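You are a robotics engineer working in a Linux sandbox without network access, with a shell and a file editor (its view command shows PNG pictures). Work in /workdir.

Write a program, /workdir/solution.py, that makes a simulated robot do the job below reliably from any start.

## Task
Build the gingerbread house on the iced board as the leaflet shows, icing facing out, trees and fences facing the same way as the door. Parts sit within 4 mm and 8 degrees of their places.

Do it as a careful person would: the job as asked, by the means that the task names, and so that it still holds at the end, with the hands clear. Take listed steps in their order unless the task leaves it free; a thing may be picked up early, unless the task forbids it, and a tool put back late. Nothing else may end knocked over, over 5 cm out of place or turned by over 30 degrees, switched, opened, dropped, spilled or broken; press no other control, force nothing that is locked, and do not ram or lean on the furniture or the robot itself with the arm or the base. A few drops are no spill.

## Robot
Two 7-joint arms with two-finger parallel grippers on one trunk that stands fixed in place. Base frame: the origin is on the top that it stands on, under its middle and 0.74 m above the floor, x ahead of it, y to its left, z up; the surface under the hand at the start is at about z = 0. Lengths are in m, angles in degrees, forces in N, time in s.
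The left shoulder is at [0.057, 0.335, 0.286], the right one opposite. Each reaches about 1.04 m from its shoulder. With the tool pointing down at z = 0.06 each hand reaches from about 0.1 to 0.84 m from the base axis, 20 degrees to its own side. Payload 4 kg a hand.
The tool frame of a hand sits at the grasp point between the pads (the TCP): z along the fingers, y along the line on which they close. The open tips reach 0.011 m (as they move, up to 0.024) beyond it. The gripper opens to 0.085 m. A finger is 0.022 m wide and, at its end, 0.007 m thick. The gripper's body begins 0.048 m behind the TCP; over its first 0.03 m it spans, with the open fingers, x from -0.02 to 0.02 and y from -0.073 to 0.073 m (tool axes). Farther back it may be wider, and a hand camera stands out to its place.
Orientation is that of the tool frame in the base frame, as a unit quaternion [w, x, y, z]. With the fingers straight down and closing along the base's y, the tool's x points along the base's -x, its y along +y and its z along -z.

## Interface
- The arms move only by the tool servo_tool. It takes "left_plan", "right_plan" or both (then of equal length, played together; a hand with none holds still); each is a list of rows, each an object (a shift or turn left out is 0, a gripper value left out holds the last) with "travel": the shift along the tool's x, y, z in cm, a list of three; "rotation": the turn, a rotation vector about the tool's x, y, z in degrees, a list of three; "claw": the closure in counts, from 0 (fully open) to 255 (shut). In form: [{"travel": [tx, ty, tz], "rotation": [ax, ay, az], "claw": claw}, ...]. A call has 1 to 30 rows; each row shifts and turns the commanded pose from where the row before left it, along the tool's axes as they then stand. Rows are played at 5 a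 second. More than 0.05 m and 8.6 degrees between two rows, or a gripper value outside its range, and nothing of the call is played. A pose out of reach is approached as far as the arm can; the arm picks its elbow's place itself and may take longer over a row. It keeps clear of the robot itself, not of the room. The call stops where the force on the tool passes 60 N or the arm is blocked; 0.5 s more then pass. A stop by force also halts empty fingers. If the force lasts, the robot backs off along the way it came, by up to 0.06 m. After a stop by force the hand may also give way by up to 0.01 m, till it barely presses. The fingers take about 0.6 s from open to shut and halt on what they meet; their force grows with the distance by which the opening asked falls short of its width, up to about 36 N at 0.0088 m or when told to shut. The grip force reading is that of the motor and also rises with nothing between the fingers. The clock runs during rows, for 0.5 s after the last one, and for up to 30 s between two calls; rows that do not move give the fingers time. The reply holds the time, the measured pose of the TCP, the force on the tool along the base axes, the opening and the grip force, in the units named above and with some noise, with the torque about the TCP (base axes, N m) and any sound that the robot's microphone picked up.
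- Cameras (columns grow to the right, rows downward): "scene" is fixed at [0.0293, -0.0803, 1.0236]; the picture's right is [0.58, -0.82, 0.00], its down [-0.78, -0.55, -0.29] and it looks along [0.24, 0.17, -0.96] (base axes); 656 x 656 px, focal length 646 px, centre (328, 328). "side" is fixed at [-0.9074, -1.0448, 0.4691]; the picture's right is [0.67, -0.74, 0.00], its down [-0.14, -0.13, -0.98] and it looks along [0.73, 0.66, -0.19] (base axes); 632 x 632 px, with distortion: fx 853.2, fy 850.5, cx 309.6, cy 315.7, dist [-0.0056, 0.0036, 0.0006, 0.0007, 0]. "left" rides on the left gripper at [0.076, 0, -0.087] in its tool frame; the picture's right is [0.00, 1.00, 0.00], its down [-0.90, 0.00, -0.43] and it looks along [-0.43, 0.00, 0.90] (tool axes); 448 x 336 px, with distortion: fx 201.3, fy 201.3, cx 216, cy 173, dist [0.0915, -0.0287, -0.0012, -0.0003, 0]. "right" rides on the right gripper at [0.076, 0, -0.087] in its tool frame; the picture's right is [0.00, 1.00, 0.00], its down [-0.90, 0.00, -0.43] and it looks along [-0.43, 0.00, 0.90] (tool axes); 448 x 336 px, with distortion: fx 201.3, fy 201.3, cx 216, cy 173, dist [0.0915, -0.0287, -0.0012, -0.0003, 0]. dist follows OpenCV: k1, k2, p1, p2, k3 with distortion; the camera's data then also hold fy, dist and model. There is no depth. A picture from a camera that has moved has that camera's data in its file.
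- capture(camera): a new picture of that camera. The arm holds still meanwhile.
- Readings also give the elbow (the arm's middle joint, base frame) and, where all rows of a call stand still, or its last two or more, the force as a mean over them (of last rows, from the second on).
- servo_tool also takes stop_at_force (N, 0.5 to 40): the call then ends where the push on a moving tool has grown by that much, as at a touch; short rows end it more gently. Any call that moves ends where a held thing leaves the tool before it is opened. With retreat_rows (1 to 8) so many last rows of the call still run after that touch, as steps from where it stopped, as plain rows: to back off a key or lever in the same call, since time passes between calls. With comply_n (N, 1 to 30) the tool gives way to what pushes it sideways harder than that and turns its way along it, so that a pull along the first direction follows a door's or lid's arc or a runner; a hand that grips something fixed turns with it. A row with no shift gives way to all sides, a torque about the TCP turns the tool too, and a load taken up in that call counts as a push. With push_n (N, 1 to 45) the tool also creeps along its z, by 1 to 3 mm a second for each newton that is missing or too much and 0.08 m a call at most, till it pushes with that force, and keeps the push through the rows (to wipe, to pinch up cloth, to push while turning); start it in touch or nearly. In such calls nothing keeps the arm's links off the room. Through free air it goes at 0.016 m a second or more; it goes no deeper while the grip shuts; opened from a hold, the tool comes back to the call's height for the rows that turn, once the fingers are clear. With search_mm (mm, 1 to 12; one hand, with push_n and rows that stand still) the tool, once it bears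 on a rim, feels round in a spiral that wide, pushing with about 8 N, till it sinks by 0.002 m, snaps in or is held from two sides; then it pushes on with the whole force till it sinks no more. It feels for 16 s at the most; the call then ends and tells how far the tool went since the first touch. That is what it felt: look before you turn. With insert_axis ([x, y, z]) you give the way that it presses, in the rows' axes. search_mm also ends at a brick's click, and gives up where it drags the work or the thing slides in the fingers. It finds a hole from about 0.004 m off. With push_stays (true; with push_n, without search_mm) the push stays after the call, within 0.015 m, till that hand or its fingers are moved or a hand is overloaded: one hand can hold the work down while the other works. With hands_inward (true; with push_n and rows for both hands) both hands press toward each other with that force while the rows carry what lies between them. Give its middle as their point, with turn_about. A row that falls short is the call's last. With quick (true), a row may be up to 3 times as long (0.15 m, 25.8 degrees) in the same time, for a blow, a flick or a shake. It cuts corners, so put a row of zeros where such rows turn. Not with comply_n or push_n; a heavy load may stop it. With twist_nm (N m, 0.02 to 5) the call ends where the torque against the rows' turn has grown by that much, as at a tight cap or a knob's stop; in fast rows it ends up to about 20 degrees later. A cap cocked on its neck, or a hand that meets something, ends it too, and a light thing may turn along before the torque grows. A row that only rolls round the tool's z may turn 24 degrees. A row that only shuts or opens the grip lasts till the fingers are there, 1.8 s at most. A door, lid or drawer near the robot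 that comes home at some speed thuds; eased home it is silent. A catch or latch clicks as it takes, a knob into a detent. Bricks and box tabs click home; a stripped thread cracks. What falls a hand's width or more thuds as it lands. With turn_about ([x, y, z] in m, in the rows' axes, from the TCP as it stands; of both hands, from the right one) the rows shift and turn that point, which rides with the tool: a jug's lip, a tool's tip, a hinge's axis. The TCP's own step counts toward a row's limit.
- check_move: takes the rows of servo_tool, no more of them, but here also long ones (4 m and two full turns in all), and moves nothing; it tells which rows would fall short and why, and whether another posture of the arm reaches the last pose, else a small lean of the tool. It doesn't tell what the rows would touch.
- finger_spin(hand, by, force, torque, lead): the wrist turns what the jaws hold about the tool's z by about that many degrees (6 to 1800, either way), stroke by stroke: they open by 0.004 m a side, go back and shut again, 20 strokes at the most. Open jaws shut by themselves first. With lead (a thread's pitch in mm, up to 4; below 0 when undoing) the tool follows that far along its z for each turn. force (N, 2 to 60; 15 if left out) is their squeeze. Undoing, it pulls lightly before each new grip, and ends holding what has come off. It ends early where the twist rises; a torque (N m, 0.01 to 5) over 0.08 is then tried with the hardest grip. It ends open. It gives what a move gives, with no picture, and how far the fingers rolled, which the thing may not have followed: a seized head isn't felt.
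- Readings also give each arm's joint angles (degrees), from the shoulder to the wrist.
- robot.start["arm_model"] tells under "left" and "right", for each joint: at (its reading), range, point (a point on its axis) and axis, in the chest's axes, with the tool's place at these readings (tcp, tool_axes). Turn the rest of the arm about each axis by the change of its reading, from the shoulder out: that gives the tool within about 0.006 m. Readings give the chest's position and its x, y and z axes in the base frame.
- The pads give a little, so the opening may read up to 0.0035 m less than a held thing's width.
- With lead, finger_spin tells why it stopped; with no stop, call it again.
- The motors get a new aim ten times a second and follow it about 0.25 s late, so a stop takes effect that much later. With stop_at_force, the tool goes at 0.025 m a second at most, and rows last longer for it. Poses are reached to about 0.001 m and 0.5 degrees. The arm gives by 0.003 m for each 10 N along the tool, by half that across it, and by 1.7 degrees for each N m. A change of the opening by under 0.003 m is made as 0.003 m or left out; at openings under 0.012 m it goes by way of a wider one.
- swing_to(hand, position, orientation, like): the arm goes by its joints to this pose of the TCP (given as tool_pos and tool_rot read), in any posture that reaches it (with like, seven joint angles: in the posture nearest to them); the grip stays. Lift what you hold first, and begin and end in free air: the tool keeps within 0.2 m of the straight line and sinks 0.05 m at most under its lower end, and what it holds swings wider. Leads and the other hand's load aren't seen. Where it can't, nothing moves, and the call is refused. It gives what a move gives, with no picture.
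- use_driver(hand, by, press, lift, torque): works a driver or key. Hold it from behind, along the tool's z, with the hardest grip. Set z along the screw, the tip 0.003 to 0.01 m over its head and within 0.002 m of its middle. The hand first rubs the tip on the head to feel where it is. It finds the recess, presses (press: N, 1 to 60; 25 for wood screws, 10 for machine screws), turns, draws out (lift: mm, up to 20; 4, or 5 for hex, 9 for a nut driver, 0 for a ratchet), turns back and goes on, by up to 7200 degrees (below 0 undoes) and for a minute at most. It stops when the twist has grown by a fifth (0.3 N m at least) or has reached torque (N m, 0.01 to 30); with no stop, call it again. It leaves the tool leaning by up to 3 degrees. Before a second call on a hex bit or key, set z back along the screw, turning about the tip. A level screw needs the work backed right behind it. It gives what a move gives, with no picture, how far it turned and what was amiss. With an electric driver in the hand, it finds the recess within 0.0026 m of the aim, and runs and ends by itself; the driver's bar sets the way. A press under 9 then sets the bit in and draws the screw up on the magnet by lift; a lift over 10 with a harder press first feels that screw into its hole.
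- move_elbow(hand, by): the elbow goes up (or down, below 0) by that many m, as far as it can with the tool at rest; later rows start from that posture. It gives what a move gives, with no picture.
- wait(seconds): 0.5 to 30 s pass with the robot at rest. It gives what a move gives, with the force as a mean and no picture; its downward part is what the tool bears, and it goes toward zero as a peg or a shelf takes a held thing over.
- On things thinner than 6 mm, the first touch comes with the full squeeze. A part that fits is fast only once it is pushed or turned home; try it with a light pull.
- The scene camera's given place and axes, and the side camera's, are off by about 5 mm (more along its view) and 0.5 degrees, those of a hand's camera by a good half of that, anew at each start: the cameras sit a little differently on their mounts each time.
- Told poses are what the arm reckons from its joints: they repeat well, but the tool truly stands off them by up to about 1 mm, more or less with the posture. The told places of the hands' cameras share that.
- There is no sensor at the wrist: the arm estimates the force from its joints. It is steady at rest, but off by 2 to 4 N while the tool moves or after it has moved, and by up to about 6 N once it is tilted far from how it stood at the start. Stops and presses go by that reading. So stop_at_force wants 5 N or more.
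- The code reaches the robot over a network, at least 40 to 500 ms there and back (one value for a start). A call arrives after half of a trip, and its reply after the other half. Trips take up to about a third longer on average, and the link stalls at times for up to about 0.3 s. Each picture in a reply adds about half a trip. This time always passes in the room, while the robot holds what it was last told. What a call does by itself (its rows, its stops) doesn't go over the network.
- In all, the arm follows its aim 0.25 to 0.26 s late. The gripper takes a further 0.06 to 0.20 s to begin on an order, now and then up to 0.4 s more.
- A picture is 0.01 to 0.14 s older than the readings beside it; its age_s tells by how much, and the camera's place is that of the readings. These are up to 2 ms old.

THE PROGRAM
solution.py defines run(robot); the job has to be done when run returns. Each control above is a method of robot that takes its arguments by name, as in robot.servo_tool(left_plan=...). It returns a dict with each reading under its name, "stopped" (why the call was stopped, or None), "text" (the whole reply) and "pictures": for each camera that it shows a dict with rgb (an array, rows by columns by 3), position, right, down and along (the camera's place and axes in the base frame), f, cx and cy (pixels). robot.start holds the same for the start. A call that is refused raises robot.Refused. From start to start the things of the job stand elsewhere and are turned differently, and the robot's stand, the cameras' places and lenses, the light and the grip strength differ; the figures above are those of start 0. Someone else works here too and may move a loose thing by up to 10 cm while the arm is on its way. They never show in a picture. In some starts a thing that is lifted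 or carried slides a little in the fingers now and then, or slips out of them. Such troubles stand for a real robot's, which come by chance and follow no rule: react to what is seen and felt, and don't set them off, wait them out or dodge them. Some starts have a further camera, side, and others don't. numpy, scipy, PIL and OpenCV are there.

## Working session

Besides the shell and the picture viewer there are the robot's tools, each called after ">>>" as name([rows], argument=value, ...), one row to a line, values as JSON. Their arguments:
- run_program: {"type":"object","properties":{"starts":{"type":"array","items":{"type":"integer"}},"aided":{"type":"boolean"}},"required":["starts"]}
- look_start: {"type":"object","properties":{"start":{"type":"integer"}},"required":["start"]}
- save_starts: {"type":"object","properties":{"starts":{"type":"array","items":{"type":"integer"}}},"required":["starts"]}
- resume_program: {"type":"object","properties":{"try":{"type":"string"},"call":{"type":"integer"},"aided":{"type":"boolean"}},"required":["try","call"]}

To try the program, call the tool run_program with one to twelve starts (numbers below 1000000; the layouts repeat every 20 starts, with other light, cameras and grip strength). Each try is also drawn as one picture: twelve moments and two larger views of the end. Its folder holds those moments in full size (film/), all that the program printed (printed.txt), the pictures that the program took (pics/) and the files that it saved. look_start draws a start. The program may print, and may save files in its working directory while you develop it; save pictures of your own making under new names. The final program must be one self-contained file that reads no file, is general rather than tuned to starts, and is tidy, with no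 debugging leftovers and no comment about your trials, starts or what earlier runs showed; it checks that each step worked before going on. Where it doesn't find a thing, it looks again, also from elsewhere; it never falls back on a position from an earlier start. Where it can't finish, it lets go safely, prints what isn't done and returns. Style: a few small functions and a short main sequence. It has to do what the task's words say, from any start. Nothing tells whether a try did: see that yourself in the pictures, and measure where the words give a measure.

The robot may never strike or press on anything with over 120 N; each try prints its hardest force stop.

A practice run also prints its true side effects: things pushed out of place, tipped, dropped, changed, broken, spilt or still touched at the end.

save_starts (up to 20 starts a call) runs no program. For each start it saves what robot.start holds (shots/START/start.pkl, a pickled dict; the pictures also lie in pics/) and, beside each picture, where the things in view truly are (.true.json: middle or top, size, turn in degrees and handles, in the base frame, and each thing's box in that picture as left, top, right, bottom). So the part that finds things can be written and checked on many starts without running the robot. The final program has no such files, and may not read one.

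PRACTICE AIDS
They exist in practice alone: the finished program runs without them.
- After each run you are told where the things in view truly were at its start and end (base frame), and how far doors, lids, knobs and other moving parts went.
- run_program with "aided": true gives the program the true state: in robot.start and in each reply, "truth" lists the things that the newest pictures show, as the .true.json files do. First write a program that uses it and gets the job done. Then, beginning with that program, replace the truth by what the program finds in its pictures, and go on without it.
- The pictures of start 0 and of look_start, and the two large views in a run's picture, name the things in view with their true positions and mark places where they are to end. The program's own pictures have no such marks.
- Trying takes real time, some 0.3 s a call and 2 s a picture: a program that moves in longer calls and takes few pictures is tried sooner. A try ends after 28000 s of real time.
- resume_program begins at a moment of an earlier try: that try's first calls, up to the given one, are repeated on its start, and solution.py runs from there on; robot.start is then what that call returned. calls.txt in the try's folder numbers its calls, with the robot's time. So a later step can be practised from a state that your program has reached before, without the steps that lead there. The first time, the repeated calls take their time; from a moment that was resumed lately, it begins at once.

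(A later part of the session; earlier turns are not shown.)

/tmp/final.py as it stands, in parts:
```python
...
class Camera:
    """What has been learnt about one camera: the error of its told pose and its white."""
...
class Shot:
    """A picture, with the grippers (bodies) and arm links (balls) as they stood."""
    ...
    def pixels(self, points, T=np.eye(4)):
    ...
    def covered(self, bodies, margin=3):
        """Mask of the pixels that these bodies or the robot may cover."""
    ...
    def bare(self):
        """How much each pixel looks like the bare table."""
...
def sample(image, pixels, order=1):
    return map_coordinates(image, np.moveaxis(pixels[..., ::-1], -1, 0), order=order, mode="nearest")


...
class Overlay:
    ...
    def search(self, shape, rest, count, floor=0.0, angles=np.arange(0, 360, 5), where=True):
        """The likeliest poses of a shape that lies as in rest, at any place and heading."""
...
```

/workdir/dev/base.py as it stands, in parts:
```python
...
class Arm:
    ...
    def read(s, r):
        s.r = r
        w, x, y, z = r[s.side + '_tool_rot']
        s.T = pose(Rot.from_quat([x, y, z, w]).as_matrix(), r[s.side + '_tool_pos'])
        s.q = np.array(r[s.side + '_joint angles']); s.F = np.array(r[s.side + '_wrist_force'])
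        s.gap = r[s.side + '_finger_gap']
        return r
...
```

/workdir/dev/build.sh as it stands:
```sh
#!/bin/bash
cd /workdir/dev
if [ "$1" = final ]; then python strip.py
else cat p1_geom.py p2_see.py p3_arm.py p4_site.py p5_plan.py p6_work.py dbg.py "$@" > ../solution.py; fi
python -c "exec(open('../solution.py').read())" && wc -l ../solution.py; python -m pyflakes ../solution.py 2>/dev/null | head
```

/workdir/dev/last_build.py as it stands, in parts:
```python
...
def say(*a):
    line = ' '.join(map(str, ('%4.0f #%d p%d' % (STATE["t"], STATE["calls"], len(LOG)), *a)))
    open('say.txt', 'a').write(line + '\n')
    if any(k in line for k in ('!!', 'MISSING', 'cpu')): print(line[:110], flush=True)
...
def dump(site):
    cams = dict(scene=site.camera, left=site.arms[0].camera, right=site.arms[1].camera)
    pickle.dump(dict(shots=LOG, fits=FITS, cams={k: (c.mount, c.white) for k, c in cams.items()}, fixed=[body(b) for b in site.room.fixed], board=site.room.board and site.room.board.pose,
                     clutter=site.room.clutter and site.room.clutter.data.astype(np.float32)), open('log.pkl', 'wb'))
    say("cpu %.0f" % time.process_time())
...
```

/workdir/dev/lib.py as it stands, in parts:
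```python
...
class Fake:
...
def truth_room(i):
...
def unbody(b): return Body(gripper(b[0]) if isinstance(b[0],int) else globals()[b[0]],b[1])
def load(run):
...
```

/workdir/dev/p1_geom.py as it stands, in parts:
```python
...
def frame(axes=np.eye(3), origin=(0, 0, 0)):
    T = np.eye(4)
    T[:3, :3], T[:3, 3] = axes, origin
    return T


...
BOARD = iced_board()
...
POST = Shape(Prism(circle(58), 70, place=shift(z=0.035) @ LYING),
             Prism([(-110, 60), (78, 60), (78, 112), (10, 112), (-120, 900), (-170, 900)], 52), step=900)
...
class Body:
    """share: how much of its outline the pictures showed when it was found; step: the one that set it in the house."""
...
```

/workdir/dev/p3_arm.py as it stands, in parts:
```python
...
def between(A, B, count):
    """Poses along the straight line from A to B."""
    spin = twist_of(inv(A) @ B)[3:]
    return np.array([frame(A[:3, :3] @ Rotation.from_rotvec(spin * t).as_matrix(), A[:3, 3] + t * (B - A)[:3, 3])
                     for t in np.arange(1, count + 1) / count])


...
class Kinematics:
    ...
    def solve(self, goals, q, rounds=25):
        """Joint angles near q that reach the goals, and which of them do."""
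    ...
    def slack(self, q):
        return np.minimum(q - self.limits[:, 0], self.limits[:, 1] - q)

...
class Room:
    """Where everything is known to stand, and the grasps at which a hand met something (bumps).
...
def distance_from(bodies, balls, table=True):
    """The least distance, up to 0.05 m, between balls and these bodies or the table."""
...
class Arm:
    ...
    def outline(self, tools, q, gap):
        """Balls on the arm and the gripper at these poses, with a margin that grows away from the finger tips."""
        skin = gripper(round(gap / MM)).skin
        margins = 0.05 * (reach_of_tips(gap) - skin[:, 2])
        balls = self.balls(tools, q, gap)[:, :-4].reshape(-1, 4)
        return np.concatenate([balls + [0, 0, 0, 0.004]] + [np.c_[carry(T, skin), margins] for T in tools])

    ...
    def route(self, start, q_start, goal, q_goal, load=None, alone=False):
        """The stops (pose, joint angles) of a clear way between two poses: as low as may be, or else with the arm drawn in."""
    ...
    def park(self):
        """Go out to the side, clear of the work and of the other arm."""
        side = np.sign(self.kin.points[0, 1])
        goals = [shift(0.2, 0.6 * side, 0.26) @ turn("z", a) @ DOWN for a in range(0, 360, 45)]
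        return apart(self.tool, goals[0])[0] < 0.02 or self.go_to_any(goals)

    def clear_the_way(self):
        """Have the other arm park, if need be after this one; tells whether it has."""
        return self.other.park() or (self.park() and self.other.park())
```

```bash
cd /workdir/dev; cat > t58.py <<'E'
exec(open('lib.py').read())
import os
out=[];seen=set()
for f in sorted(glob.glob('/workdir/runs/0[1234]*/log.pkl'))[::-1]:
    run=f.split('/')[-2]; n=run.split('start')[1]
    if n in seen: continue
    D=pickle.load(open(f,'rb'))
    if len(D['shots'])<18 or D['shots'][0]['tag']!='scene': continue
    seen.add(n); U=[]
    for d in D['shots'][3:18]:
        P=d['told']; c=Camera(None); c.mount,c.white=D['cams'][d['tag']]
        s=Shot(dict(right=P[:3,0],down=P[:3,1],along=P[:3,2],position=P[:3,3],rgb=cv2.imdecode(d['png'],1),f=d['focal'][0],fy=d['focal'][1],cx=d['centre'][0],cy=d['centre'][1],dist=d['dist']),c,[unbody(b) for b in d['hands']],d['balls'])
        pts=np.array([(x,y,0) for x in np.arange(.05,.45,.01) for y in np.arange(-.55,.55,.01)]); px=s.pixels(pts)
        px=px[sample(s.covered([Body(BOARD,D['board']),Body(POST,np.eye(4))]),px,0)==0]
        if len(px)<200: continue
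        r,g,b=np.log(cv2.GaussianBlur(s.rgb/c.white.astype(np.float32),(0,0),1.2)+5).transpose(2,0,1)
        U.append((np.median(sample(r-g,px)),np.median(sample(b-g,px)),sample(s.bare(),px).mean()))
    U=np.array(U); out.append('%s:%.2f/%.2f/%.2f'%(n,U[:,0].min(),U[:,1].max(),np.median(U[:,2])))
print(' '.join(out))
E
python t58.py; python - <<'E'
import pickle,numpy as np
f='/workdir/runs/052_start116/state9.pkl'; d=pickle.load(open(f,'rb'))
d['cams']=[(m,np.array(w)) for (m,_),w in zip(d['cams'],[(.99,1,1.02),(1.01,1,1.01),(1.04,1,1.)])]; pickle.dump(d,open(f,'wb'))
E
```

```text
66:0.13/-0.14/0.76 62:0.12/-0.12/0.59 60:0.13/-0.15/0.75 59:0.13/-0.13/0.72 58:0.12/-0.11/0.80 57:0.12/-0.15/0.71 56:0.12/-0.13/0.78 52:0.13/-0.14/0.68 70:0.13/-0.14/0.72 68:0.11/-0.10/0.70 55:0.12/-0.14/0.69 54:0.14/-0.14/0.70 53:0.12/-0.13/0.73 51:0.12/-0.12/0.72 50:0.13/-0.13/0.76 49:0.11/-0.10/0.79 48:0.12/-0.12/0.70 46:0.11/-0.12/0.70 44:0.12/-0.14/0.73 42:0.12/-0.11/0.61 41:0.11/-0.12/0.61 47:0.13/-0.14/0.68 45:0.12/-0.13/0.74 43:0.11/-0.12/0.75 40:0.13/-0.14/0.76 39:0.12/-0.14/0.71 38:0.12/-0.11/0.74 37:0.12/-0.12/0.70 36:0.12/-0.13/0.76 35:0.12/-0.13/0.70 34:0.11/-0.13/0.71 33:0.13/-0.14/0.73 27:0.13/-0.15/0.69 24:0.13/-0.14/0.71 31:0.13/-0.14/0.69 30:0.13/-0.13/0.75 29:0.11/-0.10/0.73 28:0.11/-0.11/0.70 3:0.12/-0.14/0.75 2:0.13/-0.14/0.62 12:0.13/-0.15/0.69 1:0.12/-0.12/0.62 6:0.12/-0.14/0.77 5:0.13/-0.14/0.74 0:0.12/-0.14/0.75
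```

>>> resume_program(try="052_start116", call=515)

```text
start 116: the program ran to its end; ended at 1290 s after 123 calls; force stops 0; side effects: none; picture: runs/056_start116/film.png
truly, at the start (base frame, m): iced board middle [0.39, -0.044, 0.009], turned -91.0 degrees; door gable middle [0.454, 0.166, 0.059], turned -92.0 degrees; window gable middle [0.459, 0.305, 0.059], turned -92.0 degrees; gingerbread wall middle [0.4, 0.308, 0.038], turned -92.0 degrees; biscuit tree middle [0.467, -0.194, 0.041], turned -90.0 degrees; biscuit fence middle [0.407, -0.222, 0.025], turned -90.0 degrees; gingerbread wall middle [0.394, 0.168, 0.038], turned -92.0 degrees; biscuit tree middle [0.467, -0.27, 0.041], turned -90.0 degrees; biscuit fence middle [0.406, -0.322, 0.025], turned -90.0 degrees; red lollipop middle [0.314, -0.324, 0.008], turned -138.0 degrees; roof slab middle [0.254, 0.315, 0.012], turned -149.0 degrees; roof slab middle [0.216, 0.149, 0.012], turned -78.0 degrees; biscuit chimney middle [0.195, -0.222, 0.019], turned -53.0 degrees; biscuit rack middle [0.427, 0.237, 0.009], turned -92.0 degrees; biscuit rack middle [0.437, -0.272, 0.009], turned -90.0 degrees; gingerbread leaflet middle [0.627, -0.051, 0.133], turned -89.0 degrees
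truly, at the end (base frame, m): iced board middle [0.39, -0.044, 0.009], turned -91.0 degrees; door gable middle [0.38, -0.044, 0.059], turned -91.0 degrees; window gable middle [0.47, -0.047, 0.059], turned 88.0 degrees; gingerbread wall middle [0.424, -0.087, 0.038], turned -1.0 degrees; biscuit tree middle [0.34, 0.023, 0.041], turned -91.0 degrees; biscuit fence middle [0.407, -0.222, 0.025], turned -90.0 degrees; biscuit tree middle [0.337, -0.109, 0.041], turned -91.0 degrees; biscuit fence middle [0.406, -0.322, 0.025], turned -90.0 degrees; red lollipop middle [0.337, -0.069, 0.04], turned -136.0 degrees; roof slab middle [0.425, -0.079, 0.098], turned -92.0 degrees; roof slab middle [0.426, -0.011, 0.098], turned -92.0 degrees; biscuit chimney middle [0.425, -0.045, 0.128], turned -92.0 degrees; piston rod middle [0.275, -0.54, 0.05], turned -90.0 degrees; star disc middle [0.275, -0.468, 0.033], turned -90.0 degrees; parts holder middle [0.275, -0.5, 0.016], turned -90.0 degrees; clear barrel middle [0.415, -0.54, 0.05], turned -90.0 degrees
1254 #610 p23   !! right stopped in row 3 (right hand): the force on the tool changed by as much as was asked;
1290 #638 p33 cpu 103
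The house is built.
```

```bash
cd /workdir; cut -c1-170 runs/056_start116/say.txt | grep -v "  board \[" | head -50; python - <<'E'
import glob,re,numpy as np
for name in ('fence','tree','wall','gable','roof slab','chimney','lollipop'):
    v=[float(m.group(1)) for f in glob.glob('/workdir/runs/0[34]*/say.txt') for l in open(f) if 'found '+name in l and (m:=re.search(r'\] (\d\.\d\d)',l))]
    print(name,len(v),np.percentile(v,[0,5,25,50]).round(2))
E
grep -l MISSING runs/0[34]*/say.txt
```

```text
 987 #516 p0 STEP lollipop
1078 #558 p15 board [391.1 -44.   18.4] ypr [-91.2   0.1   0.1] 1864/1883
1078 #558 p15   found fence [ 408.  -221.8    6.2] ypr [-90.5   0.   -0. ] 0.81 
1078 #558 p15   found fence [ 407.1 -321.9    6.1] ypr [89.  0. -0.] 0.78 
1078 #558 p15   found lollipop [318.9 -54.1  21.5] ypr [-100.1   82.    -2.3] 0.65 
1103 #561 p16   refit lollipop [ 0.   0.4 -0.6] ypr [ 0.  -0.  -0.3] 62/66 
1103 #561 p16   PLACED lollipop 33.0 mm 49.2 deg [-14.6 -19.6  15.2] ypr [-9.3 81.9 -2.9]
1103 #561 p16   plan left cost 4.4 tilt 10 [ -2.8 -33.4  15.4] ypr [141.  -77.2 128.3] [ 67.  38.   6. 103.   8.  35. -62.] [  96.   47.   35.   95.  -25.   57. -142.]
1155 #568 p17   refit lollipop [-0.4 -0.5  0.7] ypr [0.  0.  2.2] 30/58 
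1157 #569 p17     [around] [-0.1 -0.4  0.4] ypr [ 0.1 -0.4  0.1] F=[0.7, 3.0, 1.5] gap=80.5 grip=0.1
1158 #570 p17     [shut] [ 0.3 -0.3  0.2] ypr [-0.   0.2  0.1] F=[1.2, 2.5, 1.4] gap=67.5 grip=7.5
1160 #571 p17     [lifted] [ 0.1  0.2 -0.2] ypr [0.1 0.2 0. ] F=[1.9, 2.7, -0.1] gap=67.5 grip=7.2
1172 #576 p17     [open] [-0.5  0.1  0.1] ypr [-0.2  0.1 -0.1] F=[-0.4, 0.2, 1.8] gap=79.7 grip=0.1
1191 #585 p18   refit lollipop [-0.1 -1.2  0.9] ypr [-0. -0. -2.] 66/66 
1191 #585 p18   plan right cost 4.8 tilt 22 [47.8  0.  45.1] ypr [180. -60. 180.] [ 22.  36. -25. 122.  -0.  41. 137.] [ 86.  48.   2. 114.  56.  67.  18.]
1209 #590 p19   refit lollipop [0.  0.1 0.7] ypr [ 0.   0.  -0.7] 66/66 
1212 #591 p19     [around] [0.2 0.1 0.2] ypr [0.1 0.1 0. ] F=[-0.5, 1.2, 0.3] gap=37.5 grip=0.1
1213 #592 p19     [shut] [0.1 0.1 0.2] ypr [0.1 0.  0. ] F=[-0.4, 1.2, 0.4] gap=21.6 grip=25.9
1215 #593 p19     [lifted] [ 0.1  0.6 -0.8] ypr [0.1 0.  0. ] F=[-1.3, 0.5, -0.8] gap=21.6 grip=26.4
1226 #596 p19     [entry] [ 1.1 -0.1  0.6] ypr [-0.1 -0.2 -0. ] F=[0.5, 0.5, 1.1] gap=21.6 grip=25.9
1247 #602 p19   watch [ 0.   -0.12  0.14] [ 48.  56. -14.  50.   5.  89. 102.]
1247 #604 p21   regard lollipop [ 2.7  0.2 -0.1] ypr [ 0.  -0.6 -0.2] 58/81 
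1247 #604 p21     at [ 1.5 -0.9 38.6] ypr [ 0.3 -0.8 -0.3] F [0.5, 0.5, 1.1] grip 25.9
1250 #607 p23   regard lollipop [ 0.7  0.4 -0.5] ypr [ 0.1 -0.4 -0. ] 64/76 
1250 #607 p23     at [ 0.9 -0.5 17.1] ypr [-0.2 -0.5 -0.1] F [0.1, -0.9, -0.4] grip 26.0
1252 #609 p23     [poised] [ 0.3 -0.1  0.3] ypr [-0.2  0.   0.2] F=[0.8, -2.3, 0.2] gap=21.6 grip=26.2
1254 #610 p23   !! right stopped in row 3 (right hand): the force on the tool changed by as much as was asked; the commanded pose now lies on the row's line, as far along
1254 #610 p23     [in] [0. 0. 0.] ypr [ 0.  0. -0.] F=[0.2, -0.4, 0.7] gap=21.6 grip=25.9
1254 #612 p25   regard lollipop [-0.5 -0.5 -0.4] ypr [ 0.1 -0.5 -0.5] 51/66 
1254 #612 p25     at [-0.4 -0.4 11.7] ypr [ 0.  -0.5 -0.8] F [0.2, -0.4, 0.7] grip 25.9
1254 #612 p25   MISSED
1255 #615 p27   regard lollipop [-0.4 -0.2  0.2] ypr [ 0.1  1.  -0.2] 64/74 
1255 #615 p27     at [-1.1 -0.3 18.2] ypr [0.1 0.8 0.1] F [-0.3, 1.4, -0.6] grip 26.3
1259 #619 p27     [poised] [0.2 0.  0. ] ypr [ 0.3 -0.1 -0.3] F=[0.9, -0.3, 0.9] gap=21.6 grip=26.2
1261 #620 p27     [in] [0.1 0.2 0. ] ypr [ 0.3 -0.1 -0.3] F=[0.2, -0.9, 1.3] gap=21.6 grip=26.2
1261 #622 p29   regard lollipop [-0.2  0.3 -0.1] ypr [0.1 0.  0.2] 48/56 
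1261 #622 p29     at [-0.2  0.   7.8] ypr [ 0.2 -0.1  0.6] F [0.2, -0.9, 1.3] grip 26.2
1262 #623 p29     [seated] [0.5 0.4 0.2] ypr [ 0.3 -0.  -0.4] F=[1.2, 0.3, 0.5] gap=21.6 grip=26.6
1262 #625 p31   regard lollipop [-0.2 -0.2  0.2] ypr [ 0.  -0.  -0.3] 37/41 
1262 #625 p31     at [-0.6  0.1  0. ] ypr [ 0.4 -0.1  0.3] F [1.2, 0.3, 0.5] grip 26.6
1264 #626 p31     [open] [0.2 0.4 0. ] ypr [ 0.3 -0.1 -0.3] F=[1.1, 0.3, 0.7] gap=34.0 grip=0.1
1268 #629 p33   regard lollipop [ 0.6 -0.4 -0. ] ypr [ 0.2 -1.  -1.1] 78/91 
1268 #629 p33   PLACED lollipop 0.0 mm 0.6 deg [ 0.6 -0.4 -0. ] ypr [ 0.6 -1.1 -0.8]
1268 #629 p33   PLACED lollipop 0.0 mm 0.6 deg [ 0.6 -0.4 -0. ] ypr [ 0.6 -1.1 -0.8]
1268 #629 p33   TRUE 
1290 #638 p33 cpu 103
1290 #638 p33   PLACED door gable 0.0 mm 0.0 deg [-0. -0. -0.] ypr [ 0.  0. -0.]
1290 #638 p33   PLACED window gable 0.0 mm 0.0 deg [ 0. -0. -0.] ypr [0. 0. 0.]
1290 #638 p33   PLACED left wall 0.0 mm 0.0 deg [ 0. -0. -0.] ypr [0. 0. 0.]
1290 #638 p33   PLACED right wall 0.0 mm 0.0 deg [-0.  0. -0.] ypr [ 0.  0. -0.]
fence 28 [0.79 0.8  0.84 0.88]
tree 24 [0.69 0.69 0.75 0.76]
runs/033_start42/say.txt
runs/033_start46/say.txt
runs/033_start50/say.txt
runs/034_start62/say.txt
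runs/046_start90/say.txt
runs/047_start90/say.txtTraceback (most recent call last):
  File "<stdin>", line 4, in <module>
    return _quantile_unchecked(
        a, q, axis, out, overwrite_input, method, keepdims, weights)
    return _ureduce(a,
                    func=_quantile_ureduce_func,
    ...<5 lines>...
                    overwrite_input=overwrite_input,
                    method=method)
    r = func(a, **kwargs)
    result = _quantile(arr,
                       quantiles=q,
    ...<2 lines>...
                       out=out,
                       weights=wgt)
    slices_having_nans = np.isnan(arr[-1, ...])
                                  ~~~^^^^^^^^^
IndexError: index -1 is out of bounds for axis 0 with size 0
```

>>> save_starts(starts=[900,901,902,903,904,905,906,907,908,909,910,911,912,913,914,915,916,917,918,919])

```text
shots/900: start.pkl, pics/000_scene.true.json, pics/000_right.true.json, pics/000_left.true.json, pics/000_side.true.json
shots/901: start.pkl, pics/000_scene.true.json, pics/000_right.true.json, pics/000_left.true.json, pics/000_side.true.json
shots/902: start.pkl, pics/000_scene.true.json, pics/000_right.true.json, pics/000_left.true.json, pics/000_side.true.json
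shots/903: start.pkl, pics/000_scene.true.json, pics/000_right.true.json, pics/000_left.true.json, pics/000_side.true.json
shots/904: start.pkl, pics/000_scene.true.json, pics/000_right.true.json, pics/000_left.true.json, pics/000_side.true.json
shots/905: start.pkl, pics/000_scene.true.json, pics/000_right.true.json, pics/000_left.true.json, pics/000_side.true.json
shots/906: start.pkl, pics/000_scene.true.json, pics/000_right.true.json, pics/000_left.true.json, pics/000_side.true.json
shots/907: start.pkl, pics/000_scene.true.json, pics/000_right.true.json, pics/000_left.true.json, pics/000_side.true.json
shots/908: start.pkl, pics/000_scene.true.json, pics/000_right.true.json, pics/000_left.true.json, pics/000_side.true.json
shots/909: start.pkl, pics/000_scene.true.json, pics/000_right.true.json, pics/000_left.true.json, pics/000_side.true.json
shots/910: start.pkl, pics/000_scene.true.json, pics/000_right.true.json, pics/000_left.true.json, pics/000_side.true.json
shots/911: start.pkl, pics/000_scene.true.json, pics/000_right.true.json, pics/000_left.true.json, pics/000_side.true.json
shots/912: start.pkl, pics/000_scene.true.json, pics/000_right.true.json, pics/000_left.true.json, pics/000_side.true.json
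shots/913: start.pkl, pics/000_scene.true.json, pics/000_right.true.json, pics/000_left.true.json, pics/000_side.true.json
shots/914: start.pkl, pics/000_scene.true.json, pics/000_right.true.json, pics/000_left.true.json, pics/000_side.true.json
shots/915: start.pkl, pics/000_scene.true.json, pics/000_right.true.json, pics/000_left.true.json, pics/000_side.true.json
shots/916: start.pkl, pics/000_scene.true.json, pics/000_right.true.json, pics/000_left.true.json, pics/000_side.true.json
shots/917: start.pkl, pics/000_scene.true.json, pics/000_right.true.json, pics/000_left.true.json, pics/000_side.true.json
shots/918: start.pkl, pics/000_scene.true.json, pics/000_right.true.json, pics/000_left.true.json, pics/000_side.true.json
shots/919: start.pkl, pics/000_scene.true.json, pics/000_right.true.json, pics/000_left.true.json, pics/000_side.true.json
```

```bash
cd /workdir/dev; cat > t59.py <<'E'
exec(open('lib.py').read())
Kinematics.low_postures=lambda s,c:None
def truth(i):
    seen={}
    for f in glob.glob(f'/workdir/shots/{i}/pics/*.true.json'):
        for t in json.load(open(f))['things']: seen[(t['name'],tuple(t['centre']))]=t
    return list(seen.values())
rng=np.random.default_rng(0)
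def travel(self,goal,q):
    stops=self.route(self.tool,self.q,goal,q,self.load)
    if stops is None: return False
    tools,way=map(np.concatenate,zip(*map(self.between_stops,stops,stops[1:])))
    self.least=min(self.least,distance_from(TRUE.fixed,self.outline(tools,way,self.gap)))
    self.tool=self.aim=goal; self.q=q; return True
Arm.travel=travel
for i in [115,116,*range(900,920),*range(20)]:
    TRUE,_=truth_room(i); res=[]
    for trial in range(3):
        room=Room(); rb=Fake(i); arms=[Arm(rb,s,room) for s in ('left','right')]; arms[0].other,arms[1].other=arms[::-1]
        start=[a.tool[:3,3].round(2) for a in arms]
        for a in arms:
            a.least=1; goal=frame(a.tool[:3,:3],(min(a.tool[0,3],.36),a.tool[1,3],.29)); q=a.q.copy()
            for p in between(a.tool,goal,8): q=a.kin.solve(p[None],q[None])[0][0]
            for k in range(6*trial):
                r=a.kin.solve(goal[None],(q+np.array([0,0,0,0,0,0,np.sign(q[6])*4*(3-2*trial)]))[None])[0][0]
                if a.kin.slack(r).min()>0: q=r
            a.q=q; a.tool=a.aim=goal
        sl=min(a.kin.slack(a.q).min() for a in arms)
        ok=[a.park() for a in arms]; ok2=all(ok) or arms[1].clear_the_way()
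        res.append('%s slack %.0f clear %.0f'%('ok' if all(ok) else 'later' if ok2 else 'STUCK',sl,1000*min(a.least for a in arms)))
    print(i,*start,' | '.join(res),flush=True)
E
timeout 570 python t59.py
```

```text
115 [0.45 0.07 0.25] [ 0.5  -0.37  0.32] ok slack 13 clear 50 | ok slack 10 clear 50 | ok slack 31 clear 50
116 [0.42 0.19 0.29] [ 0.48 -0.25  0.29] ok slack 24 clear 50 | ok slack 24 clear 50 | ok slack 25 clear 50
900 [0.48 0.26 0.31] [ 0.45 -0.1   0.29] ok slack 17 clear 50 | ok slack 15 clear 50 | ok slack 27 clear 50
901 [0.54 0.01 0.28] [ 0.5  -0.45  0.33] ok slack 26 clear 50 | ok slack 24 clear 50 | ok slack 35 clear 50
902 [0.54 0.07 0.29] [ 0.49 -0.53  0.31] ok slack 39 clear 50 | ok slack 38 clear 50 | ok slack 41 clear 50
903 [0.43 0.17 0.3 ] [ 0.47 -0.28  0.3 ] ok slack 34 clear 50 | ok slack 33 clear 50 | ok slack 28 clear 50
904 [0.44 0.12 0.24] [ 0.47 -0.26  0.32] ok slack 38 clear 50 | ok slack 30 clear 50 | ok slack 32 clear 50
905 [0.42 0.19 0.31] [ 0.48 -0.25  0.33] ok slack 24 clear 50 | ok slack 23 clear 50 | ok slack 26 clear 50
906 [0.41 0.2  0.31] [ 0.49 -0.24  0.29] ok slack 30 clear 50 | ok slack 25 clear 50 | ok slack 32 clear 50
907 [0.46 0.28 0.3 ] [ 0.44 -0.12  0.28] ok slack 20 clear 50 | ok slack 14 clear 50 | ok slack 37 clear 50
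908 [0.54 0.07 0.34] [ 0.42 -0.35  0.31] ok slack 30 clear 50 | ok slack 34 clear 50 | ok slack 18 clear 50
909 [0.45 0.11 0.27] [ 0.44 -0.31  0.26] ok slack 33 clear 50 | ok slack 37 clear 50 | ok slack 21 clear 50
910 [0.43 0.17 0.28] [ 0.49 -0.24  0.29] ok slack 25 clear 50 | ok slack 22 clear 50 | ok slack 30 clear 50
911 [0.45 0.3  0.29] [ 0.37 -0.05  0.3 ] ok slack 4 clear 50 | ok slack 1 clear 50 | ok slack 22 clear 50
912 [0.4  0.48 0.28] [0.37 0.06 0.33] ok slack 27 clear 50 | ok slack 27 clear 50 | ok slack 28 clear 50
913 [0.44 0.12 0.32] [ 0.51 -0.2   0.25] ok slack 30 clear 50 | ok slack 28 clear 50 | ok slack 36 clear 50
914 [0.45 0.44 0.3 ] [ 0.46 -0.05  0.25] ok slack 26 clear 50 | ok slack 24 clear 50 | ok slack 37 clear 50
915 [0.44 0.12 0.24] [ 0.43 -0.33  0.29] ok slack 33 clear 50 | ok slack 33 clear 50 | ok slack 22 clear 50
916 [0.44 0.15 0.26] [ 0.46 -0.28  0.3 ] ok slack 34 clear 50 | ok slack 33 clear 50 | ok slack 27 clear 50
917 [0.48 0.26 0.25] [ 0.43 -0.17  0.35] ok slack 20 clear 50 | ok slack 17 clear 50 | ok slack 33 clear 50
918 [0.45 0.09 0.29] [ 0.45 -0.3   0.34] ok slack 35 clear 50 | ok slack 26 clear 50 | ok slack 30 clear 50
919 [0.45 0.11 0.28] [ 0.47 -0.27  0.27] ok slack 37 clear 50 | ok slack 36 clear 50 | ok slack 27 clear 50
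0 [0.48 0.26 0.3 ] [ 0.54 -0.09  0.29] ok slack 20 clear 50 | ok slack 17 clear 50 | ok slack 32 clear 50
1 [0.54 0.   0.32] [ 0.48 -0.41  0.25] ok slack 12 clear 50 | ok slack 12 clear 50 | ok slack 12 clear 50
2 [0.46 0.06 0.27] [ 0.4  -0.37  0.33] ok slack 32 clear 50 | ok slack 27 clear 50 | ok slack 21 clear 50
3 [0.44 0.12 0.3 ] [ 0.47 -0.28  0.29] ok slack 37 clear 50 | ok slack 34 clear 50 | ok slack 28 clear 50
4 [0.44 0.13 0.3 ] [ 0.5  -0.21  0.29] ok slack 26 clear 50 | ok slack 25 clear 50 | ok slack 32 clear 50
5 [0.5  0.21 0.26] [ 0.5  -0.21  0.26] ok slack 27 clear 50 | ok slack 25 clear 50 | ok slack 33 clear 50
6 [0.44 0.15 0.33] [ 0.5  -0.2   0.26] ok slack 27 clear 50 | ok slack 26 clear 50 | ok slack 33 clear 50
7 [0.51 0.37 0.29] [ 0.45 -0.07  0.26] ok slack 2 clear 50 | ok slack 2 clear 50 | ok slack 2 clear 50
8 [0.46 0.05 0.27] [ 0.47 -0.28  0.24] ok slack 10 clear 50 | ok slack 9 clear 50 | ok slack 14 clear 50
9 [0.44 0.13 0.31] [ 0.47 -0.27  0.33] ok slack 36 clear 50 | ok slack 31 clear 50 | ok slack 30 clear 50
10 [0.42 0.19 0.34] [ 0.54 -0.3   0.24] ok slack 25 clear 50 | ok slack 20 clear 50 | ok slack 27 clear 50
11 [0.46 0.28 0.27] [ 0.45 -0.08  0.3 ] ok slack 28 clear 50 | ok slack 20 clear 50 | ok slack 36 clear 50
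12 [0.43 0.46 0.3 ] [0.37 0.05 0.28] ok slack 24 clear 50 | ok slack 24 clear 50 | ok slack 25 clear 50
13 [0.43 0.16 0.31] [ 0.48 -0.25  0.29] ok slack 32 clear 50 | ok slack 25 clear 50 | ok slack 35 clear 50
14 [0.42 0.4  0.34] [0.38 0.01 0.26] ok slack 11 clear 50 | ok slack 11 clear 50 | ok slack 11 clear 50
15 [0.45 0.07 0.25] [ 0.45 -0.31  0.33] ok slack 37 clear 50 | ok slack 29 clear 50 | ok slack 28 clear 50
16 [0.44 0.13 0.25] [ 0.48 -0.25  0.24] ok slack 17 clear 50 | ok slack 16 clear 50 | ok slack 20 clear 50
17 [0.48 0.26 0.26] [ 0.43 -0.15  0.3 ] ok slack 11 clear 50 | ok slack 11 clear 50 | ok slack 12 clear 50
18 [0.54 0.06 0.33] [ 0.44 -0.32  0.28] ok slack 33 clear 50 | ok slack 35 clear 50 | ok slack 22 clear 50
19 [0.43 0.16 0.34] [ 0.43 -0.17  0.28] ok slack 33 clear 50 | ok slack 32 clear 50 | ok slack 35 clear 50
```

```bash
cd /workdir/dev; ./build.sh final; python unused.py; cp ../solution.py final_v3.py; mkdir -p old/057; cp p?_*.py old/057/; grep -n "DEV\|say(\|open(" ../solution.py | head
```

```text
1910 ../solution.py
long plans 29
unused def run
unused local rim eye
attrs set, never read []
undefined []
1910 lines; over 130: 0 over 120: 34 max 130
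```

>>> run_program(starts=[115,121,123,125,127,132,134,136])

```text
start 115: the program ran to its end; ended at 1464 s after 733 calls; force stops 0; side effects: none; picture: runs/058_start115/film.png
truly, at the start (base frame, m): iced board middle [0.336, -0.081, 0.009], turned -84.0 degrees; door gable middle [0.413, 0.135, 0.059], turned -88.0 degrees; window gable middle [0.408, 0.275, 0.059], turned -88.0 degrees; gingerbread wall middle [0.348, 0.273, 0.038], turned -88.0 degrees; biscuit tree middle [0.363, -0.258, 0.041], turned -86.0 degrees; biscuit fence middle [0.305, -0.29, 0.025], turned -86.0 degrees; gingerbread wall middle [0.353, 0.133, 0.038], turned -88.0 degrees; biscuit tree middle [0.368, -0.333, 0.041], turned -86.0 degrees; biscuit fence middle [0.312, -0.39, 0.025], turned -86.0 degrees; red lollipop middle [0.406, -0.283, 0.008], turned -153.0 degrees; roof slab middle [0.17, 0.221, 0.012], turned -142.0 degrees; roof slab middle [0.149, 0.101, 0.012], turned -95.0 degrees; biscuit chimney middle [0.188, -0.312, 0.019], turned 147.0 degrees; gingerbread leaflet middle [0.579, -0.08, 0.133], turned -90.0 degrees; biscuit rack middle [0.38, 0.204, 0.009], turned -88.0 degrees; chilled dough log middle [0.365, -0.5, 0.04], turned -90.0 degrees
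truly, at the end (base frame, m): iced board middle [0.336, -0.081, 0.009], turned -84.0 degrees; door gable middle [0.325, -0.082, 0.059], turned -84.0 degrees; window gable middle [0.415, -0.074, 0.059], turned 96.0 degrees; gingerbread wall middle [0.374, -0.119, 0.038], turned 6.0 degrees; biscuit tree middle [0.277, -0.021, 0.041], turned -84.0 degrees; biscuit fence middle [0.237, -0.039, 0.025], turned -84.0 degrees; gingerbread wall middle [0.367, -0.036, 0.038], turned -174.0 degrees; biscuit tree middle [0.291, -0.153, 0.041], turned -84.0 degrees; biscuit fence middle [0.248, -0.142, 0.025], turned -84.0 degrees; red lollipop middle [0.289, -0.114, 0.04], turned 132.0 degrees; roof slab middle [0.374, -0.112, 0.098], turned 95.0 degrees; roof slab middle [0.367, -0.044, 0.098], turned -85.0 degrees; biscuit chimney middle [0.369, -0.078, 0.128], turned 95.0 degrees; piston rod middle [0.225, -0.59, 0.05], turned -90.0 degrees; star disc middle [0.225, -0.518, 0.033], turned -90.0 degrees; parts holder middle [0.225, -0.55, 0.016], turned -90.0 degrees
lollipop: the fingers met something beside the lollipop
The house is built.

start 121: the program ran to its end; ended at 1313 s after 500 calls; force stops 0; side effects: none; picture: runs/058_start121/film.png
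truly, at the start (base frame, m): iced board middle [0.239, -0.138, 0.009], turned -88.0 degrees; door gable middle [0.371, 0.052, 0.059], turned -94.0 degrees; window gable middle [0.381, 0.192, 0.059], turned -94.0 degrees; gingerbread wall middle [0.321, 0.196, 0.038], turned -94.0 degrees; biscuit tree middle [0.289, -0.318, 0.041], turned -85.0 degrees; biscuit fence middle [0.232, -0.352, 0.025], turned -85.0 degrees; gingerbread wall middle [0.311, 0.056, 0.038], turned -94.0 degrees; biscuit tree middle [0.296, -0.394, 0.041], turned -85.0 degrees; biscuit fence middle [0.241, -0.451, 0.025], turned -85.0 degrees; red lollipop middle [0.393, -0.328, 0.008], turned -69.0 degrees; roof slab middle [0.056, 0.182, 0.012], turned -15.0 degrees; roof slab middle [0.184, 0.031, 0.012], turned -77.0 degrees; biscuit chimney middle [0.404, -0.4, 0.019], turned -86.0 degrees; gingerbread leaflet middle [0.529, -0.13, 0.133], turned -90.0 degrees; chilled dough log middle [0.315, -0.55, 0.04], turned -90.0 degrees; press leaflet middle [0.529, -0.77, 0.133], turned -90.0 degrees
truly, at the end (base frame, m): iced board middle [0.239, -0.138, 0.009], turned -88.0 degrees; door gable middle [0.228, -0.137, 0.059], turned -89.0 degrees; window gable middle [0.319, -0.136, 0.059], turned 92.0 degrees; gingerbread wall middle [0.274, -0.178, 0.038], turned 2.0 degrees; biscuit tree middle [0.289, -0.318, 0.041], turned -85.0 degrees; biscuit fence middle [0.232, -0.352, 0.025], turned -85.0 degrees; gingerbread wall middle [0.272, -0.095, 0.038], turned -178.0 degrees; biscuit tree middle [0.296, -0.394, 0.041], turned -85.0 degrees; biscuit fence middle [0.241, -0.451, 0.025], turned -85.0 degrees; red lollipop middle [0.393, -0.328, 0.008], turned -69.0 degrees; roof slab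 middle [0.056, 0.182, 0.012], turned -15.0 degrees; roof slab middle [0.125, 0.008, 0.012], turned -77.0 degrees; biscuit chimney middle [0.404, -0.4, 0.019], turned -86.0 degrees; piston rod middle [0.175, -0.64, 0.05], turned -90.0 degrees; star disc middle [0.175, -0.568, 0.033], turned -90.0 degrees; clear barrel middle [0.315, -0.64, 0.05], turned -90.0 degrees
left roof slab: the roof slab is not where it was
left roof slab: no hand can take the roof slab
left roof slab: no hand can take the roof slab
left roof slab: no hand can take the roof slab
left roof slab: no hand can take the roof slab
left roof slab: no hand can take the roof slab
Not done: left roof slab, right roof slab, chimney, left tree, right tree, lollipop, left fence, right fence

start 123: the program ran to its end; ended at 1336 s after 650 calls; force stops 0; side effects: none; picture: runs/058_start123/film.png
truly, at the start (base frame, m): iced board middle [0.357, -0.027, 0.009], turned -92.0 degrees; door gable middle [0.468, 0.205, 0.059], turned -95.0 degrees; window gable middle [0.48, 0.344, 0.059], turned -95.0 degrees; gingerbread wall middle [0.42, 0.35, 0.038], turned -95.0 degrees; biscuit tree middle [0.415, -0.182, 0.041], turned -90.0 degrees; biscuit fence middle [0.355, -0.21, 0.025], turned -90.0 degrees; gingerbread wall middle [0.409, 0.21, 0.038], turned -95.0 degrees; biscuit tree middle [0.415, -0.258, 0.041], turned -90.0 degrees; biscuit fence middle [0.355, -0.31, 0.025], turned -90.0 degrees; red lollipop middle [0.542, -0.375, 0.008], turned -109.0 degrees; roof slab middle [0.24, 0.293, 0.012], turned 66.0 degrees; roof slab middle [0.265, 0.158, 0.012], turned -57.0 degrees; biscuit chimney middle [0.23, -0.242, 0.019], turned -150.0 degrees; biscuit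 rack middle [0.444, 0.277, 0.009], turned -95.0 degrees; gingerbread leaflet middle [0.629, -0.03, 0.133], turned -90.0 degrees; biscuit rack middle [0.385, -0.26, 0.009], turned -90.0 degrees
truly, at the end (base frame, m): iced board middle [0.357, -0.028, 0.009], turned -92.0 degrees; door gable middle [0.346, -0.027, 0.059], turned -92.0 degrees; window gable middle [0.437, -0.03, 0.059], turned 88.0 degrees; gingerbread wall middle [0.391, -0.07, 0.038], turned -2.0 degrees; biscuit tree middle [0.307, 0.04, 0.041], turned -92.0 degrees; biscuit fence middle [0.265, 0.029, 0.025], turned -92.0 degrees; gingerbread wall middle [0.393, 0.013, 0.038], turned 178.0 degrees; biscuit tree middle [0.302, -0.091, 0.041], turned -92.0 degrees; biscuit fence middle [0.261, -0.075, 0.025], turned -92.0 degrees; red lollipop middle [0.304, -0.051, 0.04], turned 58.0 degrees; roof slab middle [0.39, -0.063, 0.098], turned 88.0 degrees; roof slab middle [0.392, 0.006, 0.098], turned -92.0 degrees; biscuit chimney middle [0.392, -0.029, 0.128], turned -92.0 degrees; piston rod middle [0.275, -0.54, 0.05], turned -90.0 degrees; star disc middle [0.275, -0.468, 0.033], turned -90.0 degrees; parts holder middle [0.275, -0.5, 0.016], turned -90.0 degrees
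The house is built.

start 125: the program ran to its end; ended at 1553 s after 683 calls; force stops 0; side effects: none; picture: runs/058_start125/film.png
truly, at the start (base frame, m): iced board middle [0.365, -0.03, 0.009], turned -90.0 degrees; door gable middle [0.462, 0.175, 0.059], turned -92.0 degrees; window gable middle [0.467, 0.315, 0.059], turned -92.0 degrees; gingerbread wall middle [0.407, 0.317, 0.038], turned -92.0 degrees; biscuit tree middle [0.34, -0.177, 0.041], turned -59.0 degrees; biscuit fence middle [0.303, -0.232, 0.025], turned -59.0 degrees; gingerbread wall middle [0.402, 0.177, 0.038], turned -92.0 degrees; biscuit tree middle [0.379, -0.242, 0.041], turned -59.0 degrees; biscuit fence middle [0.355, -0.318, 0.025], turned -59.0 degrees; red lollipop middle [0.488, -0.24, 0.008], turned -14.0 degrees; roof slab middle [0.142, 0.198, 0.012], turned 145.0 degrees; roof slab middle [0.284, 0.14, 0.012], turned -91.0 degrees; biscuit chimney middle [0.196, -0.148, 0.019], turned -137.0 degrees; biscuit rack middle [0.435, 0.246, 0.009], turned -92.0 degrees; biscuit rack middle [0.354, -0.26, 0.009], turned -59.0 degrees; gingerbread leaflet middle [0.629, -0.03, 0.133], turned -90.0 degrees
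truly, at the end (base frame, m): iced board middle [0.365, -0.03, 0.009], turned -90.0 degrees; door gable middle [0.355, -0.03, 0.059], turned -90.0 degrees; window gable middle [0.445, -0.03, 0.059], turned 90.0 degrees; gingerbread wall middle [0.4, -0.072, 0.038], turned 0.0 degrees; biscuit tree middle [0.313, 0.036, 0.041], turned -90.0 degrees; biscuit fence middle [0.271, 0.023, 0.025], turned -90.0 degrees; gingerbread wall middle [0.4, 0.012, 0.038], turned 180.0 degrees; biscuit tree middle [0.313, -0.096, 0.041], turned -90.0 degrees; biscuit fence middle [0.271, -0.082, 0.025], turned -90.0 degrees; red lollipop middle [0.313, -0.056, 0.04], turned 60.0 degrees; roof slab middle [0.401, -0.064, 0.098], turned -90.0 degrees; roof slab middle [0.4, 0.004, 0.098], turned -90.0 degrees; biscuit chimney middle [0.4, -0.03, 0.128], turned -90.0 degrees; piston rod middle [0.275, -0.54, 0.05], turned -90.0 degrees; star disc middle [0.275, -0.468, 0.033], turned -90.0 degrees; parts holder middle [0.275, -0.5, 0.016], turned -90.0 degrees
The house is built.

start 127: the program ran to its end; ended at 1378 s after 686 calls; force stops 0; side effects: none; picture: runs/058_start127/film.png
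truly, at the start (base frame, m): iced board middle [0.35, 0.03, 0.009], turned -88.0 degrees; door gable middle [0.371, 0.221, 0.059], turned -101.0 degrees; window gable middle [0.399, 0.358, 0.059], turned -101.0 degrees; gingerbread wall middle [0.34, 0.37, 0.038], turned -101.0 degrees; biscuit tree middle [0.389, -0.113, 0.041], turned -84.0 degrees; biscuit fence middle [0.332, -0.147, 0.025], turned -84.0 degrees; gingerbread wall middle [0.313, 0.232, 0.038], turned -101.0 degrees; biscuit tree middle [0.397, -0.188, 0.041], turned -84.0 degrees; biscuit fence middle [0.343, -0.247, 0.025], turned -84.0 degrees; red lollipop middle [0.111, -0.09, 0.008], turned 142.0 degrees; roof slab middle [0.198, 0.38, 0.012], turned -83.0 degrees; roof slab middle [0.062, 0.119, 0.012], turned 96.0 degrees; biscuit chimney middle [0.143, -0.237, 0.019], turned -171.0 degrees; gingerbread leaflet middle [0.579, 0.066, 0.133], turned -91.0 degrees; biscuit rack middle [0.368, -0.194, 0.009], turned -84.0 degrees; biscuit rack middle [0.356, 0.295, 0.009], turned -101.0 degrees
truly, at the end (base frame, m): iced board middle [0.35, 0.029, 0.009], turned -88.0 degrees; door gable middle [0.34, 0.029, 0.059], turned -88.0 degrees; window gable middle [0.43, 0.031, 0.059], turned 92.0 degrees; gingerbread wall middle [0.386, -0.011, 0.038], turned 2.0 degrees; biscuit tree middle [0.295, 0.093, 0.041], turned -88.0 degrees; biscuit fence middle [0.254, 0.078, 0.025], turned -88.0 degrees; gingerbread wall middle [0.384, 0.072, 0.038], turned -178.0 degrees; biscuit tree middle [0.3, -0.038, 0.041], turned -88.0 degrees; biscuit fence middle [0.257, -0.025, 0.025], turned -88.0 degrees; red lollipop middle [0.299, 0.001, 0.04], turned 62.0 degrees; roof slab middle [0.385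, -0.004, 0.098], turned 91.0 degrees; roof slab middle [0.383, 0.065, 0.098], turned -89.0 degrees; biscuit chimney middle [0.385, 0.03, 0.128], turned -89.0 degrees; piston rod middle [0.225, -0.49, 0.05], turned -90.0 degrees; press foot middle [0.315, -0.62, 0.013], turned -90.0 degrees; white piston middle [0.225, -0.73, 0.014], turned -90.0 degrees
The house is built.

start 132: the program ran to its end; ended at 1515 s after 701 calls; force stops 0; side effects: none; picture: runs/058_start132/film.png
truly, at the start (base frame, m): iced board middle [0.29, 0.116, 0.009], turned -85.0 degrees; door gable middle [0.41, 0.31, 0.059], turned -90.0 degrees; window gable middle [0.41, 0.45, 0.059], turned -90.0 degrees; gingerbread wall middle [0.35, 0.45, 0.038], turned -90.0 degrees; biscuit tree middle [0.295, -0.061, 0.041], turned -100.0 degrees; biscuit fence middle [0.231, -0.079, 0.025], turned -100.0 degrees; gingerbread wall middle [0.35, 0.31, 0.038], turned -90.0 degrees; biscuit tree middle [0.282, -0.136, 0.041], turned -100.0 degrees; biscuit fence middle [0.214, -0.177, 0.025], turned -100.0 degrees; red lollipop middle [0.091, -0.003, 0.008], turned -165.0 degrees; roof slab middle [0.083, 0.474, 0.012], turned 154.0 degrees; roof slab middle [0.251, 0.278, 0.012], turned -85.0 degrees; biscuit chimney middle [0.137, -0.137, 0.019], turned 9.0 degrees; biscuit rack middle [0.38, 0.38, 0.009], turned -90.0 degrees; gingerbread leaflet middle [0.553, 0.067, 0.133], turned -90.0 degrees; biscuit rack middle [0.252, -0.133, 0.009], turned -100.0 degrees
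truly, at the end (base frame, m): iced board middle [0.29, 0.116, 0.009], turned -85.0 degrees; door gable middle [0.28, 0.115, 0.059], turned -85.0 degrees; window gable middle [0.37, 0.123, 0.059], turned 95.0 degrees; gingerbread wall middle [0.329, 0.077, 0.038], turned 5.0 degrees; biscuit tree middle [0.232, 0.177, 0.041], turned -85.0 degrees; biscuit fence middle [0.191, 0.159, 0.025], turned -85.0 degrees; gingerbread wall middle [0.322, 0.161, 0.038], turned -175.0 degrees; biscuit tree middle [0.245, 0.045, 0.041], turned -85.0 degrees; biscuit fence middle [0.201, 0.055, 0.025], turned -85.0 degrees; red lollipop middle [0.241, 0.085, 0.04], turned 66.0 degrees; roof slab middle [0.329, 0.085, 0.098], turned -85.0 degrees; roof slab middle [0.322, 0.153, 0.098], turned -85.0 degrees; biscuit chimney middle [0.326, 0.119, 0.128], turned 95.0 degrees; white piston middle [0.225, -0.63, 0.014], turned -90.0 degrees; press foot middle [0.315, -0.52, 0.013], turned -90.0 degrees; black cross handle middle [0.395, -0.68, 0.008], turned -90.0 degrees
The house is built.

start 134: the program ran to its end; ended at 1333 s after 709 calls; force stops 0; side effects: none; picture: runs/058_start134/film.png
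truly, at the start (base frame, m): iced board middle [0.326, 0.03, 0.009], turned -91.0 degrees; door gable middle [0.429, 0.234, 0.059], turned -86.0 degrees; window gable middle [0.418, 0.374, 0.059], turned -86.0 degrees; gingerbread wall middle [0.358, 0.369, 0.038], turned -86.0 degrees; biscuit tree middle [0.359, -0.165, 0.041], turned -91.0 degrees; biscuit fence middle [0.298, -0.193, 0.025], turned -91.0 degrees; gingerbread wall middle [0.369, 0.23, 0.038], turned -86.0 degrees; biscuit tree middle [0.358, -0.241, 0.041], turned -91.0 degrees; biscuit fence middle [0.297, -0.293, 0.025], turned -91.0 degrees; red lollipop middle [0.101, -0.151, 0.008], turned -95.0 degrees; roof slab middle [0.215, 0.366, 0.012], turned -98.0 degrees; roof slab middle [0.154, 0.215, 0.012], turned -84.0 degrees; biscuit chimney middle [0.12, 0.089, 0.019], turned 106.0 degrees; gingerbread leaflet middle [0.577, -0.068, 0.133], turned -91.0 degrees; biscuit rack middle [0.393, 0.302, 0.009], turned -86.0 degrees; biscuit rack middle [0.328, -0.243, 0.009], turned -91.0 degrees
truly, at the end (base frame, m): iced board middle [0.326, 0.03, 0.009], turned -91.0 degrees; door gable middle [0.316, 0.03, 0.059], turned -92.0 degrees; window gable middle [0.406, 0.027, 0.059], turned 88.0 degrees; gingerbread wall middle [0.36, -0.013, 0.038], turned -1.0 degrees; biscuit tree middle [0.276, 0.097, 0.041], turned -91.0 degrees; biscuit fence middle [0.233, 0.085, 0.025], turned -91.0 degrees; gingerbread wall middle [0.362, 0.07, 0.038], turned 178.0 degrees; biscuit tree middle [0.272, -0.035, 0.041], turned -92.0 degrees; biscuit fence middle [0.231, -0.019, 0.025], turned -92.0 degrees; red lollipop middle [0.273, 0.005, 0.04], turned 58.0 degrees; roof slab middle [0.36, -0.006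, 0.098], turned 88.0 degrees; roof slab middle [0.362, 0.063, 0.098], turned 88.0 degrees; biscuit chimney middle [0.361, 0.028, 0.128], turned 88.0 degrees; piston rod middle [0.225, -0.49, 0.05], turned -90.0 degrees; press foot middle [0.315, -0.62, 0.013], turned -90.0 degrees; white piston middle [0.225, -0.73, 0.014], turned -90.0 degrees
The house is built.

start 136: the program ran to its end; ended at 1547 s after 665 calls; force stops 0; side effects: none; picture: runs/058_start136/film.png
truly, at the start (base frame, m): iced board middle [0.39, -0.044, 0.009], turned -91.0 degrees; door gable middle [0.454, 0.166, 0.059], turned -92.0 degrees; window gable middle [0.459, 0.305, 0.059], turned -92.0 degrees; gingerbread wall middle [0.4, 0.308, 0.038], turned -92.0 degrees; biscuit tree middle [0.467, -0.194, 0.041], turned -90.0 degrees; biscuit fence middle [0.407, -0.222, 0.025], turned -90.0 degrees; gingerbread wall middle [0.394, 0.168, 0.038], turned -92.0 degrees; biscuit tree middle [0.467, -0.27, 0.041], turned -90.0 degrees; biscuit fence middle [0.406, -0.322, 0.025], turned -90.0 degrees; red lollipop middle [0.314, -0.324, 0.008], turned -138.0 degrees; roof slab middle [0.254, 0.315, 0.012], turned -149.0 degrees; roof slab middle [0.216, 0.149, 0.012], turned -78.0 degrees; biscuit chimney middle [0.195, -0.222, 0.019], turned -53.0 degrees; biscuit rack middle [0.427, 0.237, 0.009], turned -92.0 degrees; biscuit rack middle [0.437, -0.272, 0.009], turned -90.0 degrees; gingerbread leaflet middle [0.627, -0.051, 0.133], turned -89.0 degrees
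truly, at the end (base frame, m): iced board middle [0.39, -0.044, 0.009], turned -91.0 degrees; door gable middle [0.38, -0.044, 0.059], turned -91.0 degrees; window gable middle [0.47, -0.047, 0.059], turned 88.0 degrees; gingerbread wall middle [0.424, -0.087, 0.038], turned -1.0 degrees; biscuit tree middle [0.34, 0.023, 0.041], turned -91.0 degrees; biscuit fence middle [0.297, 0.01, 0.025], turned -91.0 degrees; gingerbread wall middle [0.427, -0.003, 0.038], turned 179.0 degrees; biscuit tree middle [0.337, -0.109, 0.041], turned -91.0 degrees; biscuit fence middle [0.295, -0.094, 0.025], turned -91.0 degrees; red lollipop middle [0.338, -0.069, 0.04], turned 88.0 degrees; roof slab middle [0.426, -0.079, 0.098], turned -92.0 degrees; roof slab middle [0.426, -0.011, 0.098], turned -92.0 degrees; biscuit chimney middle [0.425, -0.045, 0.128], turned -92.0 degrees; piston rod middle [0.275, -0.54, 0.05], turned -90.0 degrees; star disc middle [0.275, -0.468, 0.033], turned -90.0 degrees; parts holder middle [0.275, -0.5, 0.016], turned -90.0 degrees
The house is built.
```

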